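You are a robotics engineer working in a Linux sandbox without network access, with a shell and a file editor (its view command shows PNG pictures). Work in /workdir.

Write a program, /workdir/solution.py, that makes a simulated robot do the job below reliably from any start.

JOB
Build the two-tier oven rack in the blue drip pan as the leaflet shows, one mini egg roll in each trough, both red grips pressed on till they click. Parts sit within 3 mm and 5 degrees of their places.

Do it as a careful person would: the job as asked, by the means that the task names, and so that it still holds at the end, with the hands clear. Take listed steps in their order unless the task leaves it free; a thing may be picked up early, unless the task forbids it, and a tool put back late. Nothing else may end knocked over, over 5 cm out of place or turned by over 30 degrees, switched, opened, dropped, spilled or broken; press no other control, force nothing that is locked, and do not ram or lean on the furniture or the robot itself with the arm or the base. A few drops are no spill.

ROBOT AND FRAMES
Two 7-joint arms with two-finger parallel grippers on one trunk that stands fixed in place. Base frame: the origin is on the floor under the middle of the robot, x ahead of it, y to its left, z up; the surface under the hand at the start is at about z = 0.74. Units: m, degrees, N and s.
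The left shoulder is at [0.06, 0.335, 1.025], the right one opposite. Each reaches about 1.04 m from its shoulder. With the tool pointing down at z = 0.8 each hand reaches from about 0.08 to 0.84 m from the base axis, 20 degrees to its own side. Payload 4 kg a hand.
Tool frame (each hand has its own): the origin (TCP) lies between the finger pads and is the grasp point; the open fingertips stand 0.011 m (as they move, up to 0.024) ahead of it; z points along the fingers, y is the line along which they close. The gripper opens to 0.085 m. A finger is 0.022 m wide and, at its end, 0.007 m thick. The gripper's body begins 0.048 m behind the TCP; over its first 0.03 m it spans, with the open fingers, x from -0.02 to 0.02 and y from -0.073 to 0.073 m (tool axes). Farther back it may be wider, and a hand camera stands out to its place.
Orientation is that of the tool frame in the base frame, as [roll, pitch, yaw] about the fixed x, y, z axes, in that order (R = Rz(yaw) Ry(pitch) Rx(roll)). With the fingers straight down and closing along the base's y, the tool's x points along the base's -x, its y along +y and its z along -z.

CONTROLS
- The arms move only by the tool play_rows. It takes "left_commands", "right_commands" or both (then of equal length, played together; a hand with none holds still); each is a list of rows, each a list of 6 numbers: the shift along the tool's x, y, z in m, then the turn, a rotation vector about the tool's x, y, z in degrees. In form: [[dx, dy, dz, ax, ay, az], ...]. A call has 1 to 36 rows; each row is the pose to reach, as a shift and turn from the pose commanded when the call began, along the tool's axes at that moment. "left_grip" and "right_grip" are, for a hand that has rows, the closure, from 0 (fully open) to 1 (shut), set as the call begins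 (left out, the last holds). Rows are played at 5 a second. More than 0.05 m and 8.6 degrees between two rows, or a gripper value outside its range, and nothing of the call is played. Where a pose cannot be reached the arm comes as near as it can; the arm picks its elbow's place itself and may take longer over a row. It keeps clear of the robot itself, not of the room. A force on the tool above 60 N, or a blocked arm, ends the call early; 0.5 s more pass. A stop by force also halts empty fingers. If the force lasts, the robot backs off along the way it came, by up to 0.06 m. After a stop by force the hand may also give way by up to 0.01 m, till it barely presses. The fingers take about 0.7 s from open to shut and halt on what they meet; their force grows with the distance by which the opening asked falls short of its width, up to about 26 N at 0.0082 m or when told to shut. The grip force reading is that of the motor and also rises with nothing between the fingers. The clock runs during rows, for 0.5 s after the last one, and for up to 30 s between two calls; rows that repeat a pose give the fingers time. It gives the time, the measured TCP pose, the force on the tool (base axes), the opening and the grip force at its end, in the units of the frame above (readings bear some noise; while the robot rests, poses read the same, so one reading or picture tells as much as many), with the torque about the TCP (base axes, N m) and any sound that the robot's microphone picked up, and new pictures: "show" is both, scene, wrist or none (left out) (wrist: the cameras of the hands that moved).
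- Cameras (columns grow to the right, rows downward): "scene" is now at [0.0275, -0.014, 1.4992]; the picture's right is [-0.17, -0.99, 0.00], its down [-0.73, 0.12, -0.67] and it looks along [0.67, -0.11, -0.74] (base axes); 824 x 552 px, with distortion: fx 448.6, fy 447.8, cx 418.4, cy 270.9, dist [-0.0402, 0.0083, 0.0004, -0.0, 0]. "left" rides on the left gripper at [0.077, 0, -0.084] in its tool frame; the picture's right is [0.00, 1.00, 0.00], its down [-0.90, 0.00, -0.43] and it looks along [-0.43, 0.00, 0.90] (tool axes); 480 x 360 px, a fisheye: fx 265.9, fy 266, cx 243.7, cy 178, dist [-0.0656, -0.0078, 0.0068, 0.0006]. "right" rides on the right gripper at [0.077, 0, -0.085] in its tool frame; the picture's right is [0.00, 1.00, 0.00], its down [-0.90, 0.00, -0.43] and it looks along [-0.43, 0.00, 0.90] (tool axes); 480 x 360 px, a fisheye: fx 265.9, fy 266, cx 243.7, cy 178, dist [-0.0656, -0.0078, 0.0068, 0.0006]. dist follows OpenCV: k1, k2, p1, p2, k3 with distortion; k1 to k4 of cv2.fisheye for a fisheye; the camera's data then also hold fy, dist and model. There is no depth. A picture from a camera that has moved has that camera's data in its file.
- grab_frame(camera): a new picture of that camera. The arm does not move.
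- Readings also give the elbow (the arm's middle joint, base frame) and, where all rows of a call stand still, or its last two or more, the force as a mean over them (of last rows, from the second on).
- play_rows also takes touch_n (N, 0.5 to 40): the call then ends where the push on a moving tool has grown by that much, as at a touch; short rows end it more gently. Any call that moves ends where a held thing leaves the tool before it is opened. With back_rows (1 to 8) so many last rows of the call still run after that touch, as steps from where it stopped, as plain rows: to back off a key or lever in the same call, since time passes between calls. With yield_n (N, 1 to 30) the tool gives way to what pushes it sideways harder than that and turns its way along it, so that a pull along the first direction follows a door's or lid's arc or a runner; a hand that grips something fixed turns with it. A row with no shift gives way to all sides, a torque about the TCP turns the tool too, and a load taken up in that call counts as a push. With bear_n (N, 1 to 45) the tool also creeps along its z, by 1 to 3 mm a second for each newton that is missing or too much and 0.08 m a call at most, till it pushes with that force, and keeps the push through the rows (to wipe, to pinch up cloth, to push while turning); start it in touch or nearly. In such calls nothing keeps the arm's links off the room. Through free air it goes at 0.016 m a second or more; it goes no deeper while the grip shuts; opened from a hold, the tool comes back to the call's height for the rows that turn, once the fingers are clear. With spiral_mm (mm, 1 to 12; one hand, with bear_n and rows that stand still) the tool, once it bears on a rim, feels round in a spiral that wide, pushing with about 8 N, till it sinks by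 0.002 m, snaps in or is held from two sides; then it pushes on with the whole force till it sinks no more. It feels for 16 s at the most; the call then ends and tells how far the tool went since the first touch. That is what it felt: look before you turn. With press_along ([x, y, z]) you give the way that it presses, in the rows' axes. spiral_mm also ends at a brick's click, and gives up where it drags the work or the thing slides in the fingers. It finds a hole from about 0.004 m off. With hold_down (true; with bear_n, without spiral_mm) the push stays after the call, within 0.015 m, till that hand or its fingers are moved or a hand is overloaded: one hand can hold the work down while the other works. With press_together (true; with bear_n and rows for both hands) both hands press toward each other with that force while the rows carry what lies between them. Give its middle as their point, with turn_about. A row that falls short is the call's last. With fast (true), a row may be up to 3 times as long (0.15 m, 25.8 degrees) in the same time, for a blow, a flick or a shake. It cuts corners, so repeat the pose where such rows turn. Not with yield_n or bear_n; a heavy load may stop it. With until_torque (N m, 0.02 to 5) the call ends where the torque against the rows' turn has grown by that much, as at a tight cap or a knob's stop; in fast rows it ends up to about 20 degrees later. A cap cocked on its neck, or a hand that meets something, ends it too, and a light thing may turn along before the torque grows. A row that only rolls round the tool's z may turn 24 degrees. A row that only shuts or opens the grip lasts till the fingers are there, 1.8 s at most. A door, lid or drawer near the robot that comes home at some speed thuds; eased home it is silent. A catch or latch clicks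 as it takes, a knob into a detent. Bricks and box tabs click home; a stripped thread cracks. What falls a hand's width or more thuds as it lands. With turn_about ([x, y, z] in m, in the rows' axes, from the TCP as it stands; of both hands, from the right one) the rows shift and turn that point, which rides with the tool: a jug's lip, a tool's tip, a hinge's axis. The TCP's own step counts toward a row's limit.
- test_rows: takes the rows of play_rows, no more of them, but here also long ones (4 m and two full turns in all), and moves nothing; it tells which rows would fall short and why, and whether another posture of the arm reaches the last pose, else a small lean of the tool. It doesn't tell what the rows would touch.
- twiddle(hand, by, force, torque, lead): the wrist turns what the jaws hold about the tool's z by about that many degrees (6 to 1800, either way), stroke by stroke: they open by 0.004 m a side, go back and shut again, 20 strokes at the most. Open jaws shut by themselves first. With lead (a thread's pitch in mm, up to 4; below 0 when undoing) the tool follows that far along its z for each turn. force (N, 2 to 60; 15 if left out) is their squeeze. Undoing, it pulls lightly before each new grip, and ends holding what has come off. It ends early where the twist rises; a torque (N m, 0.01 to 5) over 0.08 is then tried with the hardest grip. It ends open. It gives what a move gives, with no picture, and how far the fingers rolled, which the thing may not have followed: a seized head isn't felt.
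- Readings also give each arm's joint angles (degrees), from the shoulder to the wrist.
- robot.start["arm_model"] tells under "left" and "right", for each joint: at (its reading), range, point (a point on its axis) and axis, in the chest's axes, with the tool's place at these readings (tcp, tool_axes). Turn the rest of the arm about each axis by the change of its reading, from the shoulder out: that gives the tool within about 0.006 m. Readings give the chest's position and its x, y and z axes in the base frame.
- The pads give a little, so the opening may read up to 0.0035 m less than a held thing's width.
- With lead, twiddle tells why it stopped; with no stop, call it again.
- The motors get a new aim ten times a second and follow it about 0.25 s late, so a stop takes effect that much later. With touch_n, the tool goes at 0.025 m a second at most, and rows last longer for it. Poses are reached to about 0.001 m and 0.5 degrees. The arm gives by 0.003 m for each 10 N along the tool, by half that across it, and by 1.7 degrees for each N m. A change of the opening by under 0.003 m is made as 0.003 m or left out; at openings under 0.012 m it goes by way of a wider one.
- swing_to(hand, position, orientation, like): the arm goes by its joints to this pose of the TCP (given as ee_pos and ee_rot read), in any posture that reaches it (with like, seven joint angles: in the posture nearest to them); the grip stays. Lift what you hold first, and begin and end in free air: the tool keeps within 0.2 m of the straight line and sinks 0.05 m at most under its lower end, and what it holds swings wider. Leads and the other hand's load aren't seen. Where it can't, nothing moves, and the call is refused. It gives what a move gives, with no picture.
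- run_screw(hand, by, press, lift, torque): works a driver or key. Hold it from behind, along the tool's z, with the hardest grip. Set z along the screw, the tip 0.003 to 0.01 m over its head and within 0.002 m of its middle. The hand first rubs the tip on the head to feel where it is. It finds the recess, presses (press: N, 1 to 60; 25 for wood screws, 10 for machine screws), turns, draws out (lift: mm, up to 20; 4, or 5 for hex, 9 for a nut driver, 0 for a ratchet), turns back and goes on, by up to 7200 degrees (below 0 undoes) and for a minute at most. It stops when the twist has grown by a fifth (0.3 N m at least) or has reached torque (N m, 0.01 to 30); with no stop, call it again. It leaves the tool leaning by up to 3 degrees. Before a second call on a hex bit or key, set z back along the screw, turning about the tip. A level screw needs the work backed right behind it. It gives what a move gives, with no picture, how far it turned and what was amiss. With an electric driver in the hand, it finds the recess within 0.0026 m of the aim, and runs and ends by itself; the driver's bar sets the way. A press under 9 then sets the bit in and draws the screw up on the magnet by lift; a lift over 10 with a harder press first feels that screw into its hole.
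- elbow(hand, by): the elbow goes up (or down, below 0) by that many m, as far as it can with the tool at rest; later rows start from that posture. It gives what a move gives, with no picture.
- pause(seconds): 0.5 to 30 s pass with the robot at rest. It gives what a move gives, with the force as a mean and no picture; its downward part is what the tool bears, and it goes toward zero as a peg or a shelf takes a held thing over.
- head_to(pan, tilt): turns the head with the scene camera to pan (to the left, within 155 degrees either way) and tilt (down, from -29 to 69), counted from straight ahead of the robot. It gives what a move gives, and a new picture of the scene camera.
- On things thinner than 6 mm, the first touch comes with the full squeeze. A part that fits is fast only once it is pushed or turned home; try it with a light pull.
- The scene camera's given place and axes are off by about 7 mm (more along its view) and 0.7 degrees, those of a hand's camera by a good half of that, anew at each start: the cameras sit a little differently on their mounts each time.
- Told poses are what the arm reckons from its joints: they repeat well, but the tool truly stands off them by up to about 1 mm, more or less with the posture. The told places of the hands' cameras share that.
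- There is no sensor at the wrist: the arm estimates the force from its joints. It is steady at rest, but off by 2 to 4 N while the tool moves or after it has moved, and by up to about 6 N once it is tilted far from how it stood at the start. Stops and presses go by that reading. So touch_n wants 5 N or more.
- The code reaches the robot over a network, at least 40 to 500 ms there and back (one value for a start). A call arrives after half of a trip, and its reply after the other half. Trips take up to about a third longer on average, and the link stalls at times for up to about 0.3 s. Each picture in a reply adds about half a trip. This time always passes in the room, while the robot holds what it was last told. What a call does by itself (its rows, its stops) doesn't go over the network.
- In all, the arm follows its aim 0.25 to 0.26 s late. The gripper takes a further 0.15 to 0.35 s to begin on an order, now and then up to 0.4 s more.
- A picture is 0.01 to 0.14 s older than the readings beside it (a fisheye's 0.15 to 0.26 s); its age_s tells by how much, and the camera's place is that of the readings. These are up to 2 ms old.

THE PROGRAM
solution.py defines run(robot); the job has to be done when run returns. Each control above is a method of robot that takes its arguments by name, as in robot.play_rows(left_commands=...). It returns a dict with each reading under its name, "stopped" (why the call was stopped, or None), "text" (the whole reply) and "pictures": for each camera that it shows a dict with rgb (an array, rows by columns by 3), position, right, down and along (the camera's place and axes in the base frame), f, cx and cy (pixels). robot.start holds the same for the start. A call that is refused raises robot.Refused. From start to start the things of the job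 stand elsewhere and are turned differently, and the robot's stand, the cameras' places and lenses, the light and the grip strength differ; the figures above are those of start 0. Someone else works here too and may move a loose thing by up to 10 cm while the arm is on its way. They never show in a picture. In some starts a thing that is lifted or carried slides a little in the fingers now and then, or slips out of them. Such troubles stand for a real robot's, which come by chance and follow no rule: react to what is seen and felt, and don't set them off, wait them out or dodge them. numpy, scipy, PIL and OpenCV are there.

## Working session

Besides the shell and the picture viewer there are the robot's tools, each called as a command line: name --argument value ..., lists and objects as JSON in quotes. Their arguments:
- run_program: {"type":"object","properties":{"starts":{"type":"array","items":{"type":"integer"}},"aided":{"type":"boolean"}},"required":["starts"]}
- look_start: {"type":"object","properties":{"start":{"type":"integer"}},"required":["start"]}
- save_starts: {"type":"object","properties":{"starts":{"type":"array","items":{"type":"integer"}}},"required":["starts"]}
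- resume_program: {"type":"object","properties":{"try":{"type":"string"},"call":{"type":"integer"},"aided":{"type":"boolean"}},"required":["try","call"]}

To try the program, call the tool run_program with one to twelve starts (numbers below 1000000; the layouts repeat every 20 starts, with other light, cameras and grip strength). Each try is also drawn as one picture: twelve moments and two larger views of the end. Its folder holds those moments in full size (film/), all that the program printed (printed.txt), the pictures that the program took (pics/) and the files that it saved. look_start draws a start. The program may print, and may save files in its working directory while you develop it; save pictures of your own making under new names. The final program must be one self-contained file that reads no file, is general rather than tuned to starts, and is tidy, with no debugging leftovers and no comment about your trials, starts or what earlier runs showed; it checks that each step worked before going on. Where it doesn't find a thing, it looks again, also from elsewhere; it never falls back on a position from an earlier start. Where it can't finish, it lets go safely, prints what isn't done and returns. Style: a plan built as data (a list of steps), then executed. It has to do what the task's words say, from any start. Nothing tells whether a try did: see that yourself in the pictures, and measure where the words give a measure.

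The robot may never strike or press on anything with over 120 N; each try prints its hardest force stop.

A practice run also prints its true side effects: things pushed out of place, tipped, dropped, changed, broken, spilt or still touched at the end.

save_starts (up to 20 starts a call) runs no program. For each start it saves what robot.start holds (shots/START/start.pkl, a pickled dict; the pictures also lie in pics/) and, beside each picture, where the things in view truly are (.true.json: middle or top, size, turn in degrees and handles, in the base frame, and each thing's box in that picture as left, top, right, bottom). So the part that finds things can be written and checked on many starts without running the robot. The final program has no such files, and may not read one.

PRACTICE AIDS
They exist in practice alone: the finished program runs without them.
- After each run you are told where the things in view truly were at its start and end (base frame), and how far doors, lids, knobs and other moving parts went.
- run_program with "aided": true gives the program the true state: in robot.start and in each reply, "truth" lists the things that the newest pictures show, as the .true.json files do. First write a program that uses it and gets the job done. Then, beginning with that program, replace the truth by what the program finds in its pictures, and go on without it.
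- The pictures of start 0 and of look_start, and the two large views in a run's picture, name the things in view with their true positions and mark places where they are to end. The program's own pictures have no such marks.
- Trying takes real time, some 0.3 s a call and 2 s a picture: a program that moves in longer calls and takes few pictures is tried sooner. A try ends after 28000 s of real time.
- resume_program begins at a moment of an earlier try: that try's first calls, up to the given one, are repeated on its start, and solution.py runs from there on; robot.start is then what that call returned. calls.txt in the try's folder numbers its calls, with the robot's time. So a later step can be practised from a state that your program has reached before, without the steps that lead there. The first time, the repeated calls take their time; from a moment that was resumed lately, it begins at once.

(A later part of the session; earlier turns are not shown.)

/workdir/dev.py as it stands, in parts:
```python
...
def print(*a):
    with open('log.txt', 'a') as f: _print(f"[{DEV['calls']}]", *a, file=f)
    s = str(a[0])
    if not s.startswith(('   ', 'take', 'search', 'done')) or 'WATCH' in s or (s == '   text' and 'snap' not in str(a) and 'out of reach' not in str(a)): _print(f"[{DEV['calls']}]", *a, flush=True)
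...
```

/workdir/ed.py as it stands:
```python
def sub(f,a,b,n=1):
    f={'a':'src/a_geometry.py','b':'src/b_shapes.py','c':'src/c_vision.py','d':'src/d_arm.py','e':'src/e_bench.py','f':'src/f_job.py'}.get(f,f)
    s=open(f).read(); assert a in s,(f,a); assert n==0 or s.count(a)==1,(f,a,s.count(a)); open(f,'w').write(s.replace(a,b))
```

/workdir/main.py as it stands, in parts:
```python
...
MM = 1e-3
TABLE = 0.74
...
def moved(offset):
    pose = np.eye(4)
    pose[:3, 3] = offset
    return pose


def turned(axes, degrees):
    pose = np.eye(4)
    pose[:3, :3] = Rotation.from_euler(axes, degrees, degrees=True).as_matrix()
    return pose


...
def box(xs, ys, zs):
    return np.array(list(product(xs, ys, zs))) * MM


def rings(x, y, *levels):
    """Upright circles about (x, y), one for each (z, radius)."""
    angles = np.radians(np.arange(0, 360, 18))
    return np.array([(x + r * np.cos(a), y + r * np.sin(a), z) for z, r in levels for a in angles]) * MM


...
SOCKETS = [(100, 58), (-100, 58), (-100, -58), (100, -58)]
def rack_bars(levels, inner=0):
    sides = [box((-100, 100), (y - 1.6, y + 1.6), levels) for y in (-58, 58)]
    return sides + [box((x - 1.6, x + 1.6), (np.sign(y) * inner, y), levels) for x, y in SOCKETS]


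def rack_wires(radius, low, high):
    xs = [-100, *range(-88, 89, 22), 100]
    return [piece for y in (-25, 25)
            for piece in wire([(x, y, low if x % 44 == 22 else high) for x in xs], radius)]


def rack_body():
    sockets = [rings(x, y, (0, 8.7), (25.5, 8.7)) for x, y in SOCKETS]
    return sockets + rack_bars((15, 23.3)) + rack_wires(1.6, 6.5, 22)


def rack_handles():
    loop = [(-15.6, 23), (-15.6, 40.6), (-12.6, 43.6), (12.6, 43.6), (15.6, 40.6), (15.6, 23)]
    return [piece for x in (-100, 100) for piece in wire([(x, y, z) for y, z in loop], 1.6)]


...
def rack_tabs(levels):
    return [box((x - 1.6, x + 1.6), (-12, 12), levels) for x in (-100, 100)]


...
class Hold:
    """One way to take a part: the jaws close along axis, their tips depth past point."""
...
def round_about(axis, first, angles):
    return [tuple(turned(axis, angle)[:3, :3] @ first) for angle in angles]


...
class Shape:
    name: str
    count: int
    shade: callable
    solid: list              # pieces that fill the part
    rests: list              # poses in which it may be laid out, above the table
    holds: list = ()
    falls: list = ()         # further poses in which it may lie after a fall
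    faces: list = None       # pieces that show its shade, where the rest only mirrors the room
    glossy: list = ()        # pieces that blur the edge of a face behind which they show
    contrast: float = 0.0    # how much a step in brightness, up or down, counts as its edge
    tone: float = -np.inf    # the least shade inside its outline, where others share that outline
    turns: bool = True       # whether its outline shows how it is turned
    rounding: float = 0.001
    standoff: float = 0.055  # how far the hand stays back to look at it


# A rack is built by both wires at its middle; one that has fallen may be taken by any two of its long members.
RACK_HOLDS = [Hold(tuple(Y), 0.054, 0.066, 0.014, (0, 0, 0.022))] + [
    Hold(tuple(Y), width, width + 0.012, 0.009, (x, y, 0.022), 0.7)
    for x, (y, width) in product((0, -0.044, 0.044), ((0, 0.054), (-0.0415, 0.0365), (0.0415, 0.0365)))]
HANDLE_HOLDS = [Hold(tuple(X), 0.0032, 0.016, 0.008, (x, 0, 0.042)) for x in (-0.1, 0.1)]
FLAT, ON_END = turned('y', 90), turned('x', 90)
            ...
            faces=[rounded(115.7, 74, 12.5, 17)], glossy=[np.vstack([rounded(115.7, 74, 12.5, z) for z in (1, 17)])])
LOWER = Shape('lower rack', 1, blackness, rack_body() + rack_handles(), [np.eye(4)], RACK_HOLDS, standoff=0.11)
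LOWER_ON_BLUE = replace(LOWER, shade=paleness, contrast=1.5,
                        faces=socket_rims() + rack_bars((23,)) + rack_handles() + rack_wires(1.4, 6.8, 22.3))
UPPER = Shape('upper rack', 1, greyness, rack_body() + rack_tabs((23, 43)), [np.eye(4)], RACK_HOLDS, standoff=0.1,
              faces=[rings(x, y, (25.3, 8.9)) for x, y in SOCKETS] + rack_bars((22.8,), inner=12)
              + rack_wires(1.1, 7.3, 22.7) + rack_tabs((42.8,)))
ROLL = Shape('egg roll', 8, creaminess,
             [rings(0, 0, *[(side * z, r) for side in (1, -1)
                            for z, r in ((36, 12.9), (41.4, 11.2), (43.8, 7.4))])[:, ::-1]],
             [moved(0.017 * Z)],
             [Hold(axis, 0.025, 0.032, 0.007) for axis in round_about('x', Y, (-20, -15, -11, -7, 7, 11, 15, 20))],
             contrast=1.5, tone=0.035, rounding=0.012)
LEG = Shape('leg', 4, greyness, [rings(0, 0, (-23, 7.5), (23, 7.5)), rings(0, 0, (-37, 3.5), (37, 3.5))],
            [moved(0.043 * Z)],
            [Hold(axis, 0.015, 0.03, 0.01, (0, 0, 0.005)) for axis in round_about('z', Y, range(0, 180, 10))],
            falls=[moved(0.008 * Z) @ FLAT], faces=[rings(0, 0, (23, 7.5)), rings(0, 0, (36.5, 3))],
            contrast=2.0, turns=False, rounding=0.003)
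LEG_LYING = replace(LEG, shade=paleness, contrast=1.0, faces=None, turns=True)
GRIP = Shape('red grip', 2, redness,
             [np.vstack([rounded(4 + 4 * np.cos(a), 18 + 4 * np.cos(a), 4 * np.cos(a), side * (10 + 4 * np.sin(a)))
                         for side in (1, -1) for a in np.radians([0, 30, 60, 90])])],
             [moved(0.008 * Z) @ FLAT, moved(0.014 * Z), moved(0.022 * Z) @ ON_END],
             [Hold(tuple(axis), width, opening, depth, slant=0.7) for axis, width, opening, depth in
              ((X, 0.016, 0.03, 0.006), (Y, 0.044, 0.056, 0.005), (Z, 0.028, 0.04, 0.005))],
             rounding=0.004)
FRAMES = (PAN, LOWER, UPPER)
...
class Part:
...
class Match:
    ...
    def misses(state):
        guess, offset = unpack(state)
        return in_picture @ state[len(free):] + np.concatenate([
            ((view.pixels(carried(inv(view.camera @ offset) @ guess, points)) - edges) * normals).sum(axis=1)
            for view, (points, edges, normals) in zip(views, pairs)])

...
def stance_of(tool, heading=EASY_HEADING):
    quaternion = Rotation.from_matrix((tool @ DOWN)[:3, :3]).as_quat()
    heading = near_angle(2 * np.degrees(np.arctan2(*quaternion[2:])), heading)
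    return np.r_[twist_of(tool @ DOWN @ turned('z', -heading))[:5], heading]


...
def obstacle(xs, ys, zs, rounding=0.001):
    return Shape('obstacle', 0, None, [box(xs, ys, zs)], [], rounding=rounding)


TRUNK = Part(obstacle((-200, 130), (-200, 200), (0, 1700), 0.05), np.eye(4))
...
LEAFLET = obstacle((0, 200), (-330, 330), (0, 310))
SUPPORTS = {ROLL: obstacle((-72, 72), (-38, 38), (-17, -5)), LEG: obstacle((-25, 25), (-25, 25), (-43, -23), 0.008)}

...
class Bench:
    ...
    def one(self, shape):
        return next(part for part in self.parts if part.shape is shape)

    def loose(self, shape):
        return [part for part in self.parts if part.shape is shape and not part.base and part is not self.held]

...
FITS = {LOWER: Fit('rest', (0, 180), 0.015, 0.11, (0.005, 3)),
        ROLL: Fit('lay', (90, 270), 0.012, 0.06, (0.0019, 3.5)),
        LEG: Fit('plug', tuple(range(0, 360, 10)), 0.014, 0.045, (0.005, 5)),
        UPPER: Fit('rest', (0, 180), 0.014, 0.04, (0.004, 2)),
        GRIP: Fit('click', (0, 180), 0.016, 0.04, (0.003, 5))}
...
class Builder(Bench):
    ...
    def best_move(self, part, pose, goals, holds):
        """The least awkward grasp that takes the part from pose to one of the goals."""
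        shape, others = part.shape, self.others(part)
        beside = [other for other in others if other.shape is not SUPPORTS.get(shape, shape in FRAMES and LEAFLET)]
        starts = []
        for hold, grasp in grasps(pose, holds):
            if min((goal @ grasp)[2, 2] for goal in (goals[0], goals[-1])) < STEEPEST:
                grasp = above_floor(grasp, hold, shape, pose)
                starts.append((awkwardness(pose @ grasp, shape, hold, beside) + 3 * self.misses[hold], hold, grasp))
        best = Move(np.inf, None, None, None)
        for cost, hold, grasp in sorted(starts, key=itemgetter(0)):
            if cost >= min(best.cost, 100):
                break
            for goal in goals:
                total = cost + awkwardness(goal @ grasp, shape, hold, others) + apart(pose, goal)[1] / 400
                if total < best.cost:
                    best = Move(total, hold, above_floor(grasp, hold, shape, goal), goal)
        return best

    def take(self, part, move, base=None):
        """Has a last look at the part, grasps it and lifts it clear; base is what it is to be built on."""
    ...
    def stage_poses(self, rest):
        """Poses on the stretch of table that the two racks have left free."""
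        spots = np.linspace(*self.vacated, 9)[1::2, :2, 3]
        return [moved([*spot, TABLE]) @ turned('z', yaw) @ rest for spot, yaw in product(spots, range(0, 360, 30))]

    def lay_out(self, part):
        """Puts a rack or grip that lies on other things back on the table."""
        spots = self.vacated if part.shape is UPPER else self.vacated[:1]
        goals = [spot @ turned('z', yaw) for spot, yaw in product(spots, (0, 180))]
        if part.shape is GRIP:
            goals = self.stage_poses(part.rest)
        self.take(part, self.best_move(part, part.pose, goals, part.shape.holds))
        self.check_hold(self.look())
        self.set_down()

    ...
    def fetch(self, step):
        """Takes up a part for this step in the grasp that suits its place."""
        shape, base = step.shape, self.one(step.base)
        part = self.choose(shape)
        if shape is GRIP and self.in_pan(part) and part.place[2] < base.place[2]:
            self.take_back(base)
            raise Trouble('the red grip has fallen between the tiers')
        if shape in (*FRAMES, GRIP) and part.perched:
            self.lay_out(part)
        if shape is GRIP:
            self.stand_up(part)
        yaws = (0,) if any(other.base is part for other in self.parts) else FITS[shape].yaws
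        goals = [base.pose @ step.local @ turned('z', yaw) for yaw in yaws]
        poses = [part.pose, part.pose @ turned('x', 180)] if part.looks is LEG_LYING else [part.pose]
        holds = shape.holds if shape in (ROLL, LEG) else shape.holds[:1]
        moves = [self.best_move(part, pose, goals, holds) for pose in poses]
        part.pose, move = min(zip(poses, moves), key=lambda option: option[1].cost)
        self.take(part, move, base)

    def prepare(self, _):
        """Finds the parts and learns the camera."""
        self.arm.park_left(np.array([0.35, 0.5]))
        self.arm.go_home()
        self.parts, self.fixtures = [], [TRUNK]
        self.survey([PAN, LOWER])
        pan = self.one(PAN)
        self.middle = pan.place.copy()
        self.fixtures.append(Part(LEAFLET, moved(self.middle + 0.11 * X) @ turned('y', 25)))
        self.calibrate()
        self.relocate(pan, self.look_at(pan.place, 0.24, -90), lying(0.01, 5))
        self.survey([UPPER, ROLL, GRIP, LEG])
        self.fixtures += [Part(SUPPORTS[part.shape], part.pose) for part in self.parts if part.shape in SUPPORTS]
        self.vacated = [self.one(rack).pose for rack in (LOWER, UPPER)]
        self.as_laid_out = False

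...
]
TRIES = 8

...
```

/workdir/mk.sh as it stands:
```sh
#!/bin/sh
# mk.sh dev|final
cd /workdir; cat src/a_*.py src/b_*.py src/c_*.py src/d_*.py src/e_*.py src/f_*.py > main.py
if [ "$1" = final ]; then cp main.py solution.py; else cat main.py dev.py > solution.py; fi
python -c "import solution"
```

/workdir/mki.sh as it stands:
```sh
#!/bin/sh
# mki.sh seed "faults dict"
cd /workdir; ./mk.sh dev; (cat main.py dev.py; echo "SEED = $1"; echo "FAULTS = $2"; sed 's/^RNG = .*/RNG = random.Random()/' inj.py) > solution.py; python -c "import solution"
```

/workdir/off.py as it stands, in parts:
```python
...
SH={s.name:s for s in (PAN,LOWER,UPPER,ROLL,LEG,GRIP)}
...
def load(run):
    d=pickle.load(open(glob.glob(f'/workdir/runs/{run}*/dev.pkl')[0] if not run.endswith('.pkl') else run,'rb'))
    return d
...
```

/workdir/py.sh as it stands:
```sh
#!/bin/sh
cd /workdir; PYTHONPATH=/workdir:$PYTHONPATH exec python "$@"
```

View /workdir/tmp/a.png

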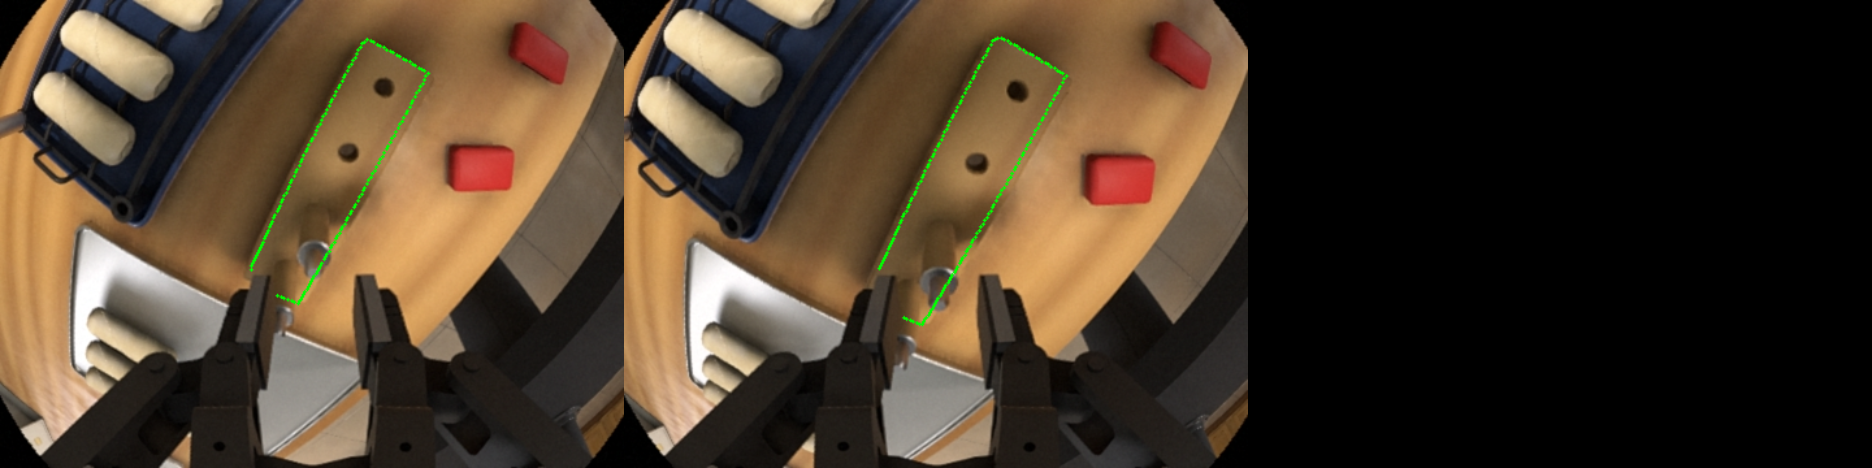

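```bash
cd /workdir && cat > tmp/e1.py <<'E'
from ed import sub
sub('b', """    holds: list = ()
    falls: list = ()         # further poses in which it may lie after a fall
""", """    holds: list = ()
    falls: list = ()         # further poses in which it may lie after a fall
    rescues: list = ()       # further holds, to get it out from among other things
""")
sub('b', """# A rack is built by both wires at its middle; one that has fallen may be taken by any two of its long members.
RACK_HOLDS = [Hold(tuple(Y), 0.054, 0.066, 0.014, (0, 0, 0.022))] + [
    Hold(tuple(Y), width, width + 0.012, 0.009, (x, y, 0.022), 0.7)
    for x, (y, width) in product((0, -0.044, 0.044), ((0, 0.054), (-0.0415, 0.0365), (0.0415, 0.0365)))]
""", """def narrow_holds(axes, width, depth, xs, ys, zs):
    \"\"\"Holds that need little room, about each of these points (in mm).\"\"\"
    return [Hold(tuple(axis), width, width + 0.007, depth, tuple(point), 0.7)
            for axis, point in product(axes, box(xs, ys, zs))]


# A rack is built by both wires at its middle; one that has fallen may be taken by any two of its long members.
RACK_HOLDS = [Hold(tuple(Y), 0.054, 0.066, 0.014, (0, 0, 0.022))]
RACK_RESCUES = [Hold(tuple(Y), width, width + 0.012, 0.009, (x, y, 0.022), 0.7)
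                for x, (y, width) in product((0, -0.044, 0.044), ((0, 0.054), (-0.0415, 0.0365), (0.0415, 0.0365)))]
LEG_RESCUES = (narrow_holds(round_about('z', Y, (-25, 0, 25)), 0.015, 0.006, (0,), (0,), (-15, 0, 15))
               + narrow_holds(round_about('z', Y, (-25, 0, 25)), 0.007, 0.005, (0,), (0,), (-36, 36))
               + narrow_holds([Z], 0.074, 0.005, (0,), (-6, 6), (0,)))
GRIP_RESCUES = (narrow_holds([X], 0.016, 0.002, (0,), (-14, 0, 14), (-8, 0, 8))
                + narrow_holds([Y], 0.044, 0.002, (0,), (0,), (-9, 0, 9))
                + narrow_holds([Z], 0.028, 0.002, (0,), (-14, 0, 14), (0,)))
""")
sub('b', """LOWER = Shape('lower rack', 1, blackness, rack_body() + rack_handles(), [np.eye(4)], RACK_HOLDS, standoff=0.11)
""", """LOWER = Shape('lower rack', 1, blackness, rack_body() + rack_handles(), [np.eye(4)], RACK_HOLDS,
              rescues=RACK_RESCUES, standoff=0.11)
""")
sub('b', """[np.eye(4)], RACK_HOLDS, standoff=0.1,
              faces=[rings(x, y, (25.3, 8.9)) for x, y in SOCKETS] + rack_bars((22.8,), inner=12)
              + rack_wires(1.1, 7.3, 22.7) + rack_tabs((42.8,)))
""", """[np.eye(4)], RACK_HOLDS,
              faces=[rings(x, y, (25.3, 8.9)) for x, y in SOCKETS] + rack_bars((22.8,), inner=12)
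              + rack_wires(1.1, 7.3, 22.7) + rack_tabs((42.8,)), rescues=RACK_RESCUES, standoff=0.1)
""")
sub('b', """            contrast=2.0, turns=False, rounding=0.003)""", """            rescues=LEG_RESCUES, contrast=2.0, turns=False, rounding=0.003)""")
sub('b', """((X, 0.016, 0.03, 0.006), (Y, 0.044, 0.056, 0.005), (Z, 0.028, 0.04, 0.005))],
             rounding=0.004)""", """((X, 0.016, 0.03, 0.006), (Y, 0.044, 0.056, 0.005), (Z, 0.028, 0.04, 0.005))],
             rescues=GRIP_RESCUES, rounding=0.004)""")
sub('e', """LEG: obstacle((-25, 25), (-25, 25), (-43, -23), 0.008)}""", """LEG: obstacle((-21, 21), (-21, 21), (-43, -23))}""")
sub('f', """        beside = [other for other in others if other.shape is not SUPPORTS.get(shape, shape in FRAMES and LEAFLET)]
""", """        own_support = SUPPORTS.get(part.looks, shape in FRAMES and LEAFLET)
        beside = [other for other in others if other.shape is not own_support]
""")
sub('f', """        \"\"\"Puts a rack or grip that lies on other things back on the table.\"\"\"
        spots = self.vacated if part.shape is UPPER else self.vacated[:1]
        goals = [spot @ turned('z', yaw) for spot, yaw in product(spots, (0, 180))]
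        if part.shape is GRIP:
            goals = self.stage_poses(part.rest)
        self.take(part, self.best_move(part, part.pose, goals, part.shape.holds))
""", """        \"\"\"Puts a part that has fallen on or among other things on a free stretch of the table.\"\"\"
        shape = part.shape
        if shape in FRAMES:
            spots = self.vacated if shape is UPPER else self.vacated[:1]
            goals = [spot @ turned('z', yaw) for spot, yaw in product(spots, (0, 180))]
        else:
            goals = self.stage_poses(shape.falls[0] if shape is LEG else part.rest)
        self.take(part, self.best_move(part, part.pose, goals, [*shape.holds, *shape.rescues]))
""")
sub('f', """        if shape in (*FRAMES, GRIP) and part.perched:
            self.lay_out(part)
""", """        if shape is not ROLL and part.perched or shape is GRIP and self.misses:
            self.lay_out(part)
""")
sub('f', """        holds = shape.holds if shape in (ROLL, LEG) else shape.holds[:1]
""", """        holds = shape.holds[:1] if shape is GRIP else shape.holds
""")
sub('f', """        self.fixtures += [Part(SUPPORTS""", """        legs = self.loose(LEG)
        x, y, _ = legs[-1].place - legs[0].place
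        for leg in legs:         # each stands for its stretch of their holder
            leg.pose = moved(leg.place) @ turned('z', np.degrees(np.arctan2(y, x)))
        self.fixtures += [Part(SUPPORTS""")
sub('f', "TRIES = 8", "TRIES = 12")
E
./py.sh tmp/e1.py && ./mk.sh dev && cat > tmp/t1.py <<'E'
from off import *
import itertools
d=load('052_start61')
class R: pass
v=[i for i in d['views'] if 150<i<175][-1]
b=Builder.__new__(Builder); b.held=None; b.misses=Counter()
b.parts=[Part(SH[n],p) for n,p,_,h in d['views'][v]['parts'] if n!='leg' or norm(p[:2,3]-(.633,-.178))<.125]
legs=np.array([[0.482,-0.081],[0.485,-0.121],[0.487,-0.161],[0.49,-0.201]])
b.fixtures=[TRUNK]+[Part(SUPPORTS[LEG],moved([*l,.783])@turned('z',94)) for l in legs]
b.vacated=[moved([.463,-.472,.74]),moved([.702,-.498,.74])]
for pos,yaw in (((.526,-.14),-65),((.515,-.14),94),((.537,-.147),-64),((.55,-.18),81),((.455,-.15),10)):
    leg=Part(LEG,moved([*pos,TABLE])@turned('z',yaw)@LEG.falls[0]); b.parts.append(leg)
    t=time.time(); m=b.best_move(leg,leg.pose,b.stage_poses(LEG.falls[0]),[*LEG.holds,*LEG.rescues])
    print(pos,yaw,'%.1f'%m.cost,np.round(m.hold.axis,2),m.hold.width,m.hold.point,stance_of(leg.pose@m.grasp),'%.1fs'%(time.time()-t)); b.parts.remove(leg)
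base=b.one(LOWER); out=[]
for pose in b.stage_poses(LEG.falls[0])[::2]:
    leg=Part(LEG,pose); t=time.time()
    goals=[base.pose@moved(np.array((100,-58,49))*MM)@turned('z',y) for y in FITS[LEG].yaws]
    out.append(min(b.best_move(leg,p,goals,LEG.holds).cost for p in (pose,pose@turned('x',180))))
print(np.reshape(out,(4,-1)),time.time()-t)
E
./py.sh tmp/t1.py
```

```text
(0.526, -0.14) -65 2.7 [0. 1. 0.] 0.015 (np.float64(0.0), np.float64(0.0), np.float64(0.015)) [  0.53  -0.16   0.77   4.53   2.11 -65.  ] 1.2s
(0.515, -0.14) 94 5.7 [0. 0. 1.] 0.074 (np.float64(0.0), np.float64(-0.006), np.float64(0.0)) [ 0.53 -0.14  0.76 -2.09 29.93  4.  ] 1.0s
(0.537, -0.147) -64 2.4 [0. 1. 0.] 0.015 (np.float64(0.0), np.float64(0.0), np.float64(0.0)) [  0.54  -0.15   0.77  -0.    -0.   -64.  ] 1.3s
(0.55, -0.18) 81 2.3 [0. 0. 1.] 0.074 (np.float64(0.0), np.float64(-0.006), np.float64(0.0)) [   0.56   -0.18    0.76   -0.78   -4.94 -189.  ] 1.0s
(0.455, -0.15) 10 0.0 [0. 1. 0.] 0.015 (np.float64(0.0), np.float64(0.0), np.float64(-0.015)) [   0.44   -0.15    0.77   -0.      0.   -170.  ] 0.8s
[[ 3.99  3.54  3.57  3.99  3.54  3.57]
 [ 5.71  3.54  4.5   5.71  3.54  4.5 ]
 [11.8   7.24  9.15 11.8   7.24  9.15]
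 [10.52  7.37  6.43 10.52  7.37  6.43]] 0.22109270095825195
```

```bash
cd /workdir && ./py.sh - <<'E'
from ed import sub
sub('f', "shape is GRIP and self.misses:", "shape is GRIP and self.misses.total() > 1:")
E
echo "PLAN[:] = PLAN[:FAULTS.get('stop', 99)]" >> inj.py && ./mki.sh 1 "{**{('leg',k):(.05,.95) for k in (1,3,5,7)}, 'stop':12}"
```

```text
(no output)
```

run_program --starts '[61,62,63,64]' --aided true

```text
start 61: the program ran to its end; ended at 1541 s after 615 calls; force stops 0; side effects: none; picture: runs/053_start61/film.png
truly, at the start (base frame, m): blue drip pan middle [0.633, -0.178, 0.749], turned -99.0 degrees; black lower rack middle [0.463, -0.472, 0.763], turned -85.0 degrees; silver upper rack middle [0.702, -0.498, 0.762], turned -1.0 degrees; rack leg middle [0.482, -0.081, 0.783], turned -86.0 degrees; rack leg middle [0.485, -0.121, 0.783], turned -86.0 degrees; rack leg middle [0.487, -0.161, 0.783], turned -86.0 degrees; rack leg middle [0.49, -0.201, 0.783], turned -86.0 degrees; mini egg roll middle [0.446, 0.166, 0.757], turned -1.0 degrees; mini egg roll middle [0.445, 0.114, 0.757], turned -1.0 degrees; mini egg roll middle [0.445, 0.062, 0.757], turned -1.0 degrees; mini egg roll middle [0.444, 0.01, 0.757], turned -1.0 degrees; mini egg roll middle [0.566, 0.164, 0.757], turned -1.0 degrees; mini egg roll middle [0.565, 0.112, 0.757], turned -1.0 degrees; mini egg roll middle [0.565, 0.06, 0.757], turned -1.0 degrees; mini egg roll middle [0.564, 0.008, 0.757], turned -1.0 degrees; red grip middle [0.409, -0.196, 0.748], turned 124.0 degrees
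truly, at the end (base frame, m): blue drip pan middle [0.633, -0.178, 0.749], turned -99.0 degrees; black lower rack middle [0.634, -0.18, 0.767], turned -99.0 degrees; silver upper rack middle [0.702, -0.498, 0.762], turned -1.0 degrees; rack leg middle [0.561, -0.27, 0.793], turned 173.0 degrees; rack leg middle [0.682, -0.101, 0.775], turned -98.0 degrees; rack leg middle [0.676, -0.287, 0.793], turned -88.0 degrees; rack leg middle [0.593, -0.072, 0.793], turned -93.0 degrees; mini egg roll middle [0.446, 0.166, 0.757], turned -1.0 degrees; mini egg roll middle [0.63, -0.202, 0.769], turned -9.0 degrees; mini egg roll middle [0.638, -0.159, 0.769], turned -9.0 degrees; mini egg roll middle [0.645, -0.115, 0.769], turned -9.0 degrees; mini egg roll middle [0.566, 0.164, 0.757], turned -1.0 degrees; mini egg roll middle [0.565, 0.112, 0.757], turned -1.0 degrees; mini egg roll middle [0.565, 0.06, 0.757], turned -1.0 degrees; mini egg roll middle [0.624, -0.245, 0.769], turned -9.0 degrees; red grip middle [0.409, -0.196, 0.748], turned 124.0 degrees
o the socket at -100, -58 mm: injected drop
[359] SLID leg (-168.1 25.3 37.6|0.0 t0) in tool [131.38 -96.92 -60.49]
[359] leg into the socket at -100, -58 mm: the leg has slipped out of the hand
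[370]    WATCH rack leg [0.765, -0.069, 0.748] 142.0 90
[394] leg into the socket at -100, -58 mm: the fingers did not close on the leg
[404] leg into the socket at -100, -58 mm: the leg has moved
[430] SLID leg (-2.0 0.8 -2.6|0.0 t90) in tool [-2.19 -0.17  2.56]
[446] SLID leg (-0.8 -0.3 -0.4|0.0 t179) in tool [ 0.47 -0.8  -0.07]
[464]    text ['stopped in row 5 (right hand): the held thing left the tool; the commanded pose is now the measured one']
[464] leg into the socket at 100, -58 mm: stopped in row 5 (right hand): the held thing left the tool; the commanded pose is now the measured one
[465] SLID leg (0.1 0.5 26.5|0.0 t90) in tool [  4.96   1.46 -26.03]
[465] leg into the socket at 100, -58 mm: the leg has slipped out of the hand
[522]    text ['heard: thud']
[524] INJECT drop leg 0.14 [ 491.12 -478.49  840.27] from base [-143.93 -295.59   96.27]
[524] leg into the socket at 100, -58 mm: injected drop
[525] SLID leg (11.1 23.5 92.3|0.0 t90) in tool [ 81.93  -2.03 -49.73]
[525] leg into the socket at 100, -58 mm: the leg has slipped out of the hand
[565] SLID leg (-0.6 0.3 1.8|0.0 t179) in tool [-1.09 -0.64 -1.41]
[567] SLID leg (0.4 -1.0 1.1|0.0 t125) in tool [-0.9   0.08 -1.24]
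[569] SLID leg (0.0 -0.9 0.6|0.0 t125) in tool [-0.67 -0.44 -0.76]
[571] SLID leg (-1.4 -1.4 0.3|0.0 t105) in tool [-1.46 -0.5  -1.22]
[573] SLID leg (-1.5 -0.6 1.2|0.0 t135) in tool [-1.49  0.64 -1.16]
[575] SLID leg (-1.2 -0.1 1.4|0.0 t127) in tool [-0.26  1.05 -1.52]
[578] SLID leg (0.2 -1.2 1.4|0.0 t127) in tool [-0.85 -0.39 -1.6 ]
[580] SLID leg (-1.2 -1.1 1.7|0.0 t107) in tool [-0.51 -0.49 -2.21]
[582] SLID leg (-0.9 -0.7 1.3|0.0 t137) in tool [-0.94  0.66 -1.35]
[584] SLID leg (-0.4 0.2 1.7|0.0 t127) in tool [-0.07  0.29 -1.79]
[584] leg into the socket at 100, -58 mm: the lower rack is not where it was
[585] SLID leg (-0.4 0.2 1.6|0.0 t127) in tool [-0.08  0.29 -1.69]
[587] SLID leg (-0.9 1.8 3.0|0.0 t178) in tool [-1.01 -1.23 -3.24]
[589] SLID leg (-0.4 -2.1 2.8|0.0 t128) in tool [-1.44 -0.96 -3.1 ]
[597] GAUGED slide 0.0
[601]    text ['the right tool went since the first touch: [-0.0062, 0.0004, -0.0035]']
[603] SLID leg (-0.6 1.2 -0.5|0.0 t178) in tool [ 1.08 -0.8  -0.38]
[614] VERDICT CHECK lower rack 2.2/2.2/0 egg roll 0.9/3.1/0 leg 32.6/32.5/0
[614] cpu 251 views 203

start 62: the program ran to its end; ended at 2832 s after 1035 calls; force stops 0; side effects: none; picture: runs/053_start62/film.png
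truly, at the start (base frame, m): blue drip pan middle [0.465, -0.221, 0.749], turned -90.0 degrees; black lower rack middle [0.295, -0.505, 0.763], turned -88.0 degrees; silver upper rack middle [0.483, -0.518, 0.762], turned 74.0 degrees; rack leg middle [0.335, -0.176, 0.783], turned -128.0 degrees; rack leg middle [0.311, -0.208, 0.783], turned -128.0 degrees; rack leg middle [0.286, -0.24, 0.783], turned -128.0 degrees; rack leg middle [0.262, -0.271, 0.783], turned -128.0 degrees; mini egg roll middle [0.344, 0.155, 0.757], turned 17.0 degrees; mini egg roll middle [0.359, 0.106, 0.757], turned 17.0 degrees; mini egg roll middle [0.374, 0.056, 0.757], turned 17.0 degrees; mini egg roll middle [0.389, 0.006, 0.757], turned 17.0 degrees; mini egg roll middle [0.459, 0.19, 0.757], turned 17.0 degrees; mini egg roll middle [0.474, 0.14, 0.757], turned 17.0 degrees; mini egg roll middle [0.489, 0.09, 0.757], turned 17.0 degrees; mini egg roll middle [0.504, 0.041, 0.757], turned 17.0 degrees; red grip middle [0.22, 0.092, 0.748], turned -91.0 degrees
truly, at the end (base frame, m): blue drip pan middle [0.481, -0.216, 0.749], turned -97.0 degrees; black lower rack middle [0.481, -0.216, 0.767], turned -98.0 degrees; silver upper rack middle [0.483, -0.518, 0.762], turned 74.0 degrees; rack leg middle [0.37, -0.172, 0.748], turned -149.0 degrees; rack leg middle [0.409, -0.307, 0.793], turned -32.0 degrees; rack leg middle [0.523, -0.324, 0.793], turned -128.0 degrees; rack leg middle [0.553, -0.126, 0.793], turned 100.0 degrees; mini egg roll middle [0.472, -0.282, 0.769], turned -8.0 degrees; mini egg roll middle [0.477, -0.239, 0.769], turned -8.0 degrees; mini egg roll middle [0.483, -0.195, 0.769], turned -8.0 degrees; mini egg roll middle [0.491, -0.152, 0.769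], turned -8.0 degrees; mini egg roll middle [0.459, 0.19, 0.757], turned 17.0 degrees; mini egg roll middle [0.474, 0.14, 0.757], turned 17.0 degrees; mini egg roll middle [0.489, 0.09, 0.757], turned 17.0 degrees; mini egg roll middle [0.504, 0.041, 0.757], turned 17.0 degrees; red grip middle [0.22, 0.092, 0.748], turned -91.0 degrees
pped in row 7 (right hand): the held thing left the tool; the commanded pose is now the measured one']
[487] leg into the socket at -100, -58 mm: stopped in row 7 (right hand): the held thing left the tool; the commanded pose is now the measured one
[488] SLID leg (0.3 0.2 32.4|0.0 t90) in tool [ -2.64   0.9  -32.24]
[488] leg into the socket at -100, -58 mm: the leg has slipped out of the hand
[577] SLID leg (-0.2 0.4 2.3|0.0 t178) in tool [-1.32  0.19 -1.92]
[583]    WATCH rack leg [0.37, -0.172, 0.748] -149.0 90
[583]    WATCH rack leg [0.44, -0.107, 0.793] -153.0 0
[583]    WATCH rack leg [0.554, -0.125, 0.793] 100.0 180
[583]    WATCH mini egg roll [0.484, -0.194, 0.769] -9.0 12
[583]    WATCH mini egg roll [0.492, -0.15, 0.769] -9.0 11
[613] leg into the socket at 100, -58 mm: the fingers did not close on the leg
[621] leg into the socket at 100, -58 mm: the fingers did not close on the leg
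[647] leg into the socket at 100, -58 mm: the fingers did not close on the leg
[655] leg into the socket at 100, -58 mm: the fingers did not close on the leg
[681] leg into the socket at 100, -58 mm: the fingers did not close on the leg
[689] leg into the socket at 100, -58 mm: the fingers did not close on the leg
[715] SLID leg (0.1 3.7 -1.2|0.0 t1) in tool [-2.29  0.54  3.06]
[726] leg into the socket at 100, -58 mm: the leg is not where it was
[774] GAUGED slide 0.0
[778]    text ['the right tool went since the first touch: [-0.0004, 0.003, -0.0143]', 'stopped in row 3 (right hand): it sank and bears again, or is held from two sides; the commanded pose is now the measured one']
[802] check the lower tier: the lower rack is not where it was
[823] check the lower tier: the lower rack is not where it was
[844] check the lower tier: the lower rack is not where it was
[865] check the lower tier: the lower rack is not where it was
[886] check the lower tier: the lower rack is not where it was
[907] check the lower tier: the lower rack is not where it was
[928] check the lower tier: the lower rack is not where it was
[949] check the lower tier: the lower rack is not where it was
[970] check the lower tier: the lower rack is not where it was
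[991] check the lower tier: the lower rack is not where it was
[1012] check the lower tier: the lower rack is not where it was
[1033] check the lower tier: the lower rack is not where it was
[1034] not done: check the lower tier
[1034] VERDICT CHECK lower rack 0.0/0.0/1 egg roll 1.6/2.5/1 leg 102.8/101.1/0
[1034] cpu 506 views 395

start 63: the program ran to its end; ended at 2472 s after 795 calls; force stops 0; side effects: none; picture: runs/053_start63/film.png
truly, at the start (base frame, m): blue drip pan middle [0.54, -0.193, 0.749], turned -94.0 degrees; black lower rack middle [0.354, -0.491, 0.763], turned 115.0 degrees; silver upper rack middle [0.545, -0.485, 0.762], turned -90.0 degrees; rack leg middle [0.374, -0.063, 0.783], turned -93.0 degrees; rack leg middle [0.372, -0.103, 0.783], turned -93.0 degrees; rack leg middle [0.37, -0.143, 0.783], turned -93.0 degrees; rack leg middle [0.367, -0.183, 0.783], turned -93.0 degrees; mini egg roll middle [0.383, 0.187, 0.757], turned -4.0 degrees; mini egg roll middle [0.379, 0.135, 0.757], turned -4.0 degrees; mini egg roll middle [0.376, 0.084, 0.757], turned -4.0 degrees; mini egg roll middle [0.372, 0.032, 0.757], turned -4.0 degrees; mini egg roll middle [0.503, 0.179, 0.757], turned -4.0 degrees; mini egg roll middle [0.499, 0.127, 0.757], turned -4.0 degrees; mini egg roll middle [0.495, 0.075, 0.757], turned -4.0 degrees; mini egg roll middle [0.492, 0.023, 0.757], turned -4.0 degrees; red grip middle [0.36, -0.269, 0.748], turned 63.0 degrees
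truly, at the end (base frame, m): blue drip pan middle [0.54, -0.193, 0.749], turned -94.0 degrees; black lower rack middle [0.541, -0.192, 0.767], turned 87.0 degrees; silver upper rack middle [0.471, -0.462, 0.762], turned -90.0 degrees; rack leg middle [0.604, -0.095, 0.793], turned -94.0 degrees; rack leg middle [0.548, -0.104, 0.761], turned -95.0 degrees; rack leg middle [0.592, -0.294, 0.793], turned -93.0 degrees; rack leg middle [0.422, -0.485, 0.747], turned 179.0 degrees; mini egg roll middle [0.383, 0.187, 0.757], turned -4.0 degrees; mini egg roll middle [0.537, -0.257, 0.769], turned -3.0 degrees; mini egg roll middle [0.541, -0.169, 0.769], turned -3.0 degrees; mini egg roll middle [0.545, -0.125, 0.769], turned -3.0 degrees; mini egg roll middle [0.503, 0.179, 0.757], turned -4.0 degrees; mini egg roll middle [0.499, 0.127, 0.757], turned -4.0 degrees; mini egg roll middle [0.495, 0.075, 0.757], turned -4.0 degrees; mini egg roll middle [0.538, -0.213, 0.769], turned -3.0 degrees; red grip middle [0.36, -0.269, 0.748], turned 63.0 degrees
[154] INJECT drop leg 0.78 [ 555.45 -300.    853.4 ] from base [  15.46 -106.83  109.4 ]
[154] leg into the socket at 100, 58 mm: injected drop
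[155] SLID leg (-0.5 22.0 74.4|0.0 t46) in tool [-19.2    2.19 -75.14]
[155] leg into the socket at 100, 58 mm: the leg has slipped out of the hand
[219] INJECT drop leg 0.49 [489.21 -98.54 852.73] from base [-51.48  92.89 108.73]
[219] leg into the socket at -100, 58 mm: injected drop
[220] SLID leg (-58.8 5.5 91.7|0.0 t112) in tool [ -0.22  56.86 -93.1 ]
[220] leg into the socket at -100, 58 mm: the leg has slipped out of the hand
[232]    WATCH silver upper rack [0.474, -0.451, 0.762] -90.0 0
[266]    WATCH rack leg [0.564, -0.337, 0.754] -175.0 107
[275] leg into the socket at -100, 58 mm: the leg has moved
[323] SLID leg (-0.4 0.8 -1.0|0.0 t107) in tool [-0.67  0.36  1.15]
[340] leg into the socket at -100, -58 mm: the fingers did not close on the leg
[348] leg into the socket at -100, -58 mm: the fingers did not close on the leg
[355] leg into the socket at -100, -58 mm: the fingers did not close on the leg
[424] leg into the socket at -100, -58 mm: the leg cannot be reached
[479] leg into the socket at -100, -58 mm: the fingers did not close on the leg
[488] leg into the socket at -100, -58 mm: the fingers did not close on the leg
[495] leg into the socket at -100, -58 mm: the fingers did not close on the leg
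[535] leg into the socket at -100, -58 mm: found no leg
[572]    WATCH silver upper rack [0.471, -0.459, 0.762] -90.0 0
[599] leg into the socket at -100, -58 mm: the leg is not where it was
[679] leg into the socket at -100, -58 mm: the leg cannot be reached
[711] leg into the socket at -100, -58 mm: the leg cannot be reached
[793] leg into the socket at -100, -58 mm: found no leg
[794] not done: leg into the socket at -100, -58 mm; leg into the socket at 100, -58 mm; check the lower tier
[794] VERDICT CHECK lower rack 1.4/1.4/1 egg roll 2.1/2.4/1 leg 114.3/117.0/0
[794] cpu 680 views 320

start 64: the program ran to its end; ended at 1193 s after 480 calls; force stops 0; side effects: none; picture: runs/053_start64/film.png
truly, at the start (base frame, m): blue drip pan middle [0.676, -0.162, 0.749], turned -91.0 degrees; black lower rack middle [0.438, -0.49, 0.763], turned 65.0 degrees; silver upper rack middle [0.693, -0.463, 0.762], turned 78.0 degrees; rack leg middle [0.545, -0.019, 0.783], turned -108.0 degrees; rack leg middle [0.533, -0.057, 0.783], turned -108.0 degrees; rack leg middle [0.52, -0.095, 0.783], turned -108.0 degrees; rack leg middle [0.508, -0.134, 0.783], turned -108.0 degrees; mini egg roll middle [0.512, 0.221, 0.757], turned 5.0 degrees; mini egg roll middle [0.517, 0.169, 0.757], turned 5.0 degrees; mini egg roll middle [0.522, 0.118, 0.757], turned 5.0 degrees; mini egg roll middle [0.526, 0.066, 0.757], turned 5.0 degrees; mini egg roll middle [0.632, 0.232, 0.757], turned 5.0 degrees; mini egg roll middle [0.636, 0.18, 0.757], turned 5.0 degrees; mini egg roll middle [0.641, 0.128, 0.757], turned 5.0 degrees; mini egg roll middle [0.646, 0.077, 0.757], turned 5.0 degrees; red grip middle [0.549, -0.218, 0.748], turned -57.0 degrees
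truly, at the end (base frame, m): blue drip pan middle [0.676, -0.162, 0.749], turned -91.0 degrees; black lower rack middle [0.679, -0.163, 0.767], turned 89.0 degrees; silver upper rack middle [0.693, -0.463, 0.762], turned 78.0 degrees; rack leg middle [0.619, -0.263, 0.793], turned 155.0 degrees; rack leg middle [0.622, -0.063, 0.793], turned -39.0 degrees; rack leg middle [0.738, -0.064, 0.793], turned -83.0 degrees; rack leg middle [0.736, -0.264, 0.793], turned 157.0 degrees; mini egg roll middle [0.512, 0.221, 0.757], turned 5.0 degrees; mini egg roll middle [0.679, -0.185, 0.769], turned 179.0 degrees; mini egg roll middle [0.679, -0.141, 0.769], turned -1.0 degrees; mini egg roll middle [0.68, -0.097, 0.769], turned -1.0 degrees; mini egg roll middle [0.632, 0.232, 0.757], turned 5.0 degrees; mini egg roll middle [0.636, 0.18, 0.757], turned 5.0 degrees; mini egg roll middle [0.641, 0.128, 0.757], turned 5.0 degrees; mini egg roll middle [0.679, -0.229, 0.769], turned -1.0 degrees; red grip middle [0.548, -0.219, 0.748], turned -158.0 degrees
[128]    WATCH mini egg roll [0.494, 0.116, 0.758] 77.0 121
[130] egg roll into the lower trough at 22 mm: the egg roll is not where it was
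[186] INJECT drop leg 0.41 [ 543.16 -198.92  852.43] from base [-133.63  -37.36  108.43]
[186] leg into the socket at 100, 58 mm: injected drop
[187] SLID leg (42.2 -6.9 105.4|0.0 t90) in tool [  44.61   23.95 -101.87]
[187] leg into the socket at 100, 58 mm: the leg has slipped out of the hand
[221]    WATCH rack leg [0.465, -0.493, 0.747] 60.0 90
[223] leg into the socket at 100, 58 mm: the leg is not where it was
[257] leg into the socket at 100, 58 mm: the leg is not where it was
[296] SLID leg (-0.5 0.5 -2.6|0.0 t180) in tool [-2.47  0.32  0.92]
[300] SLID leg (-0.3 0.2 -1.8|0.0 t180) in tool [-1.67  0.2   0.78]
[304] SLID leg (0.4 0.5 -1.8|0.0 t180) in tool [-1.67 -0.49  0.79]
[321] INJECT drop leg 0.13 [520.6  -95.43 882.7 ] from base [-157.8    67.13  138.7 ]
[321] leg into the socket at -100, 58 mm: injected drop
[322] SLID leg (0.6 0.6 99.6|0.0 t0) in tool [ 34.02  -2.18 -93.59]
[322] leg into the socket at -100, 58 mm: the leg has slipped out of the hand
[365] INJECT drop leg 0.18 [533.82 -55.7  838.64] from base [-145.7   107.06   94.64]
[365] leg into the socket at -100, -58 mm: injected drop
[366] SLID leg (-11.2 -36.7 55.6|0.0 t0) in tool [-36.     2.24 -57.15]
[366] leg into the socket at -100, -58 mm: the leg has slipped out of the hand
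[391] SLID leg (-1.8 -2.7 -1.5|0.0 t90) in tool [-2.95 -0.04  2.06]
[424] INJECT drop leg 0.87 [ 617.23 -265.98  837.31] from base [ -61.25 -101.67   93.31]
[424] leg into the socket at 100, -58 mm: injected drop
[425] SLID leg (62.2 -17.1 89.2|0.0 t90) in tool [  0.31  60.35 -92.08]
[425] leg into the socket at 100, -58 mm: the leg has slipped out of the hand
[479] VERDICT CHECK lower rack 3.2/3.2/0 egg roll 1.2/4.3/0 leg 1.3/3.9/0
[479] cpu 138 views 162
```

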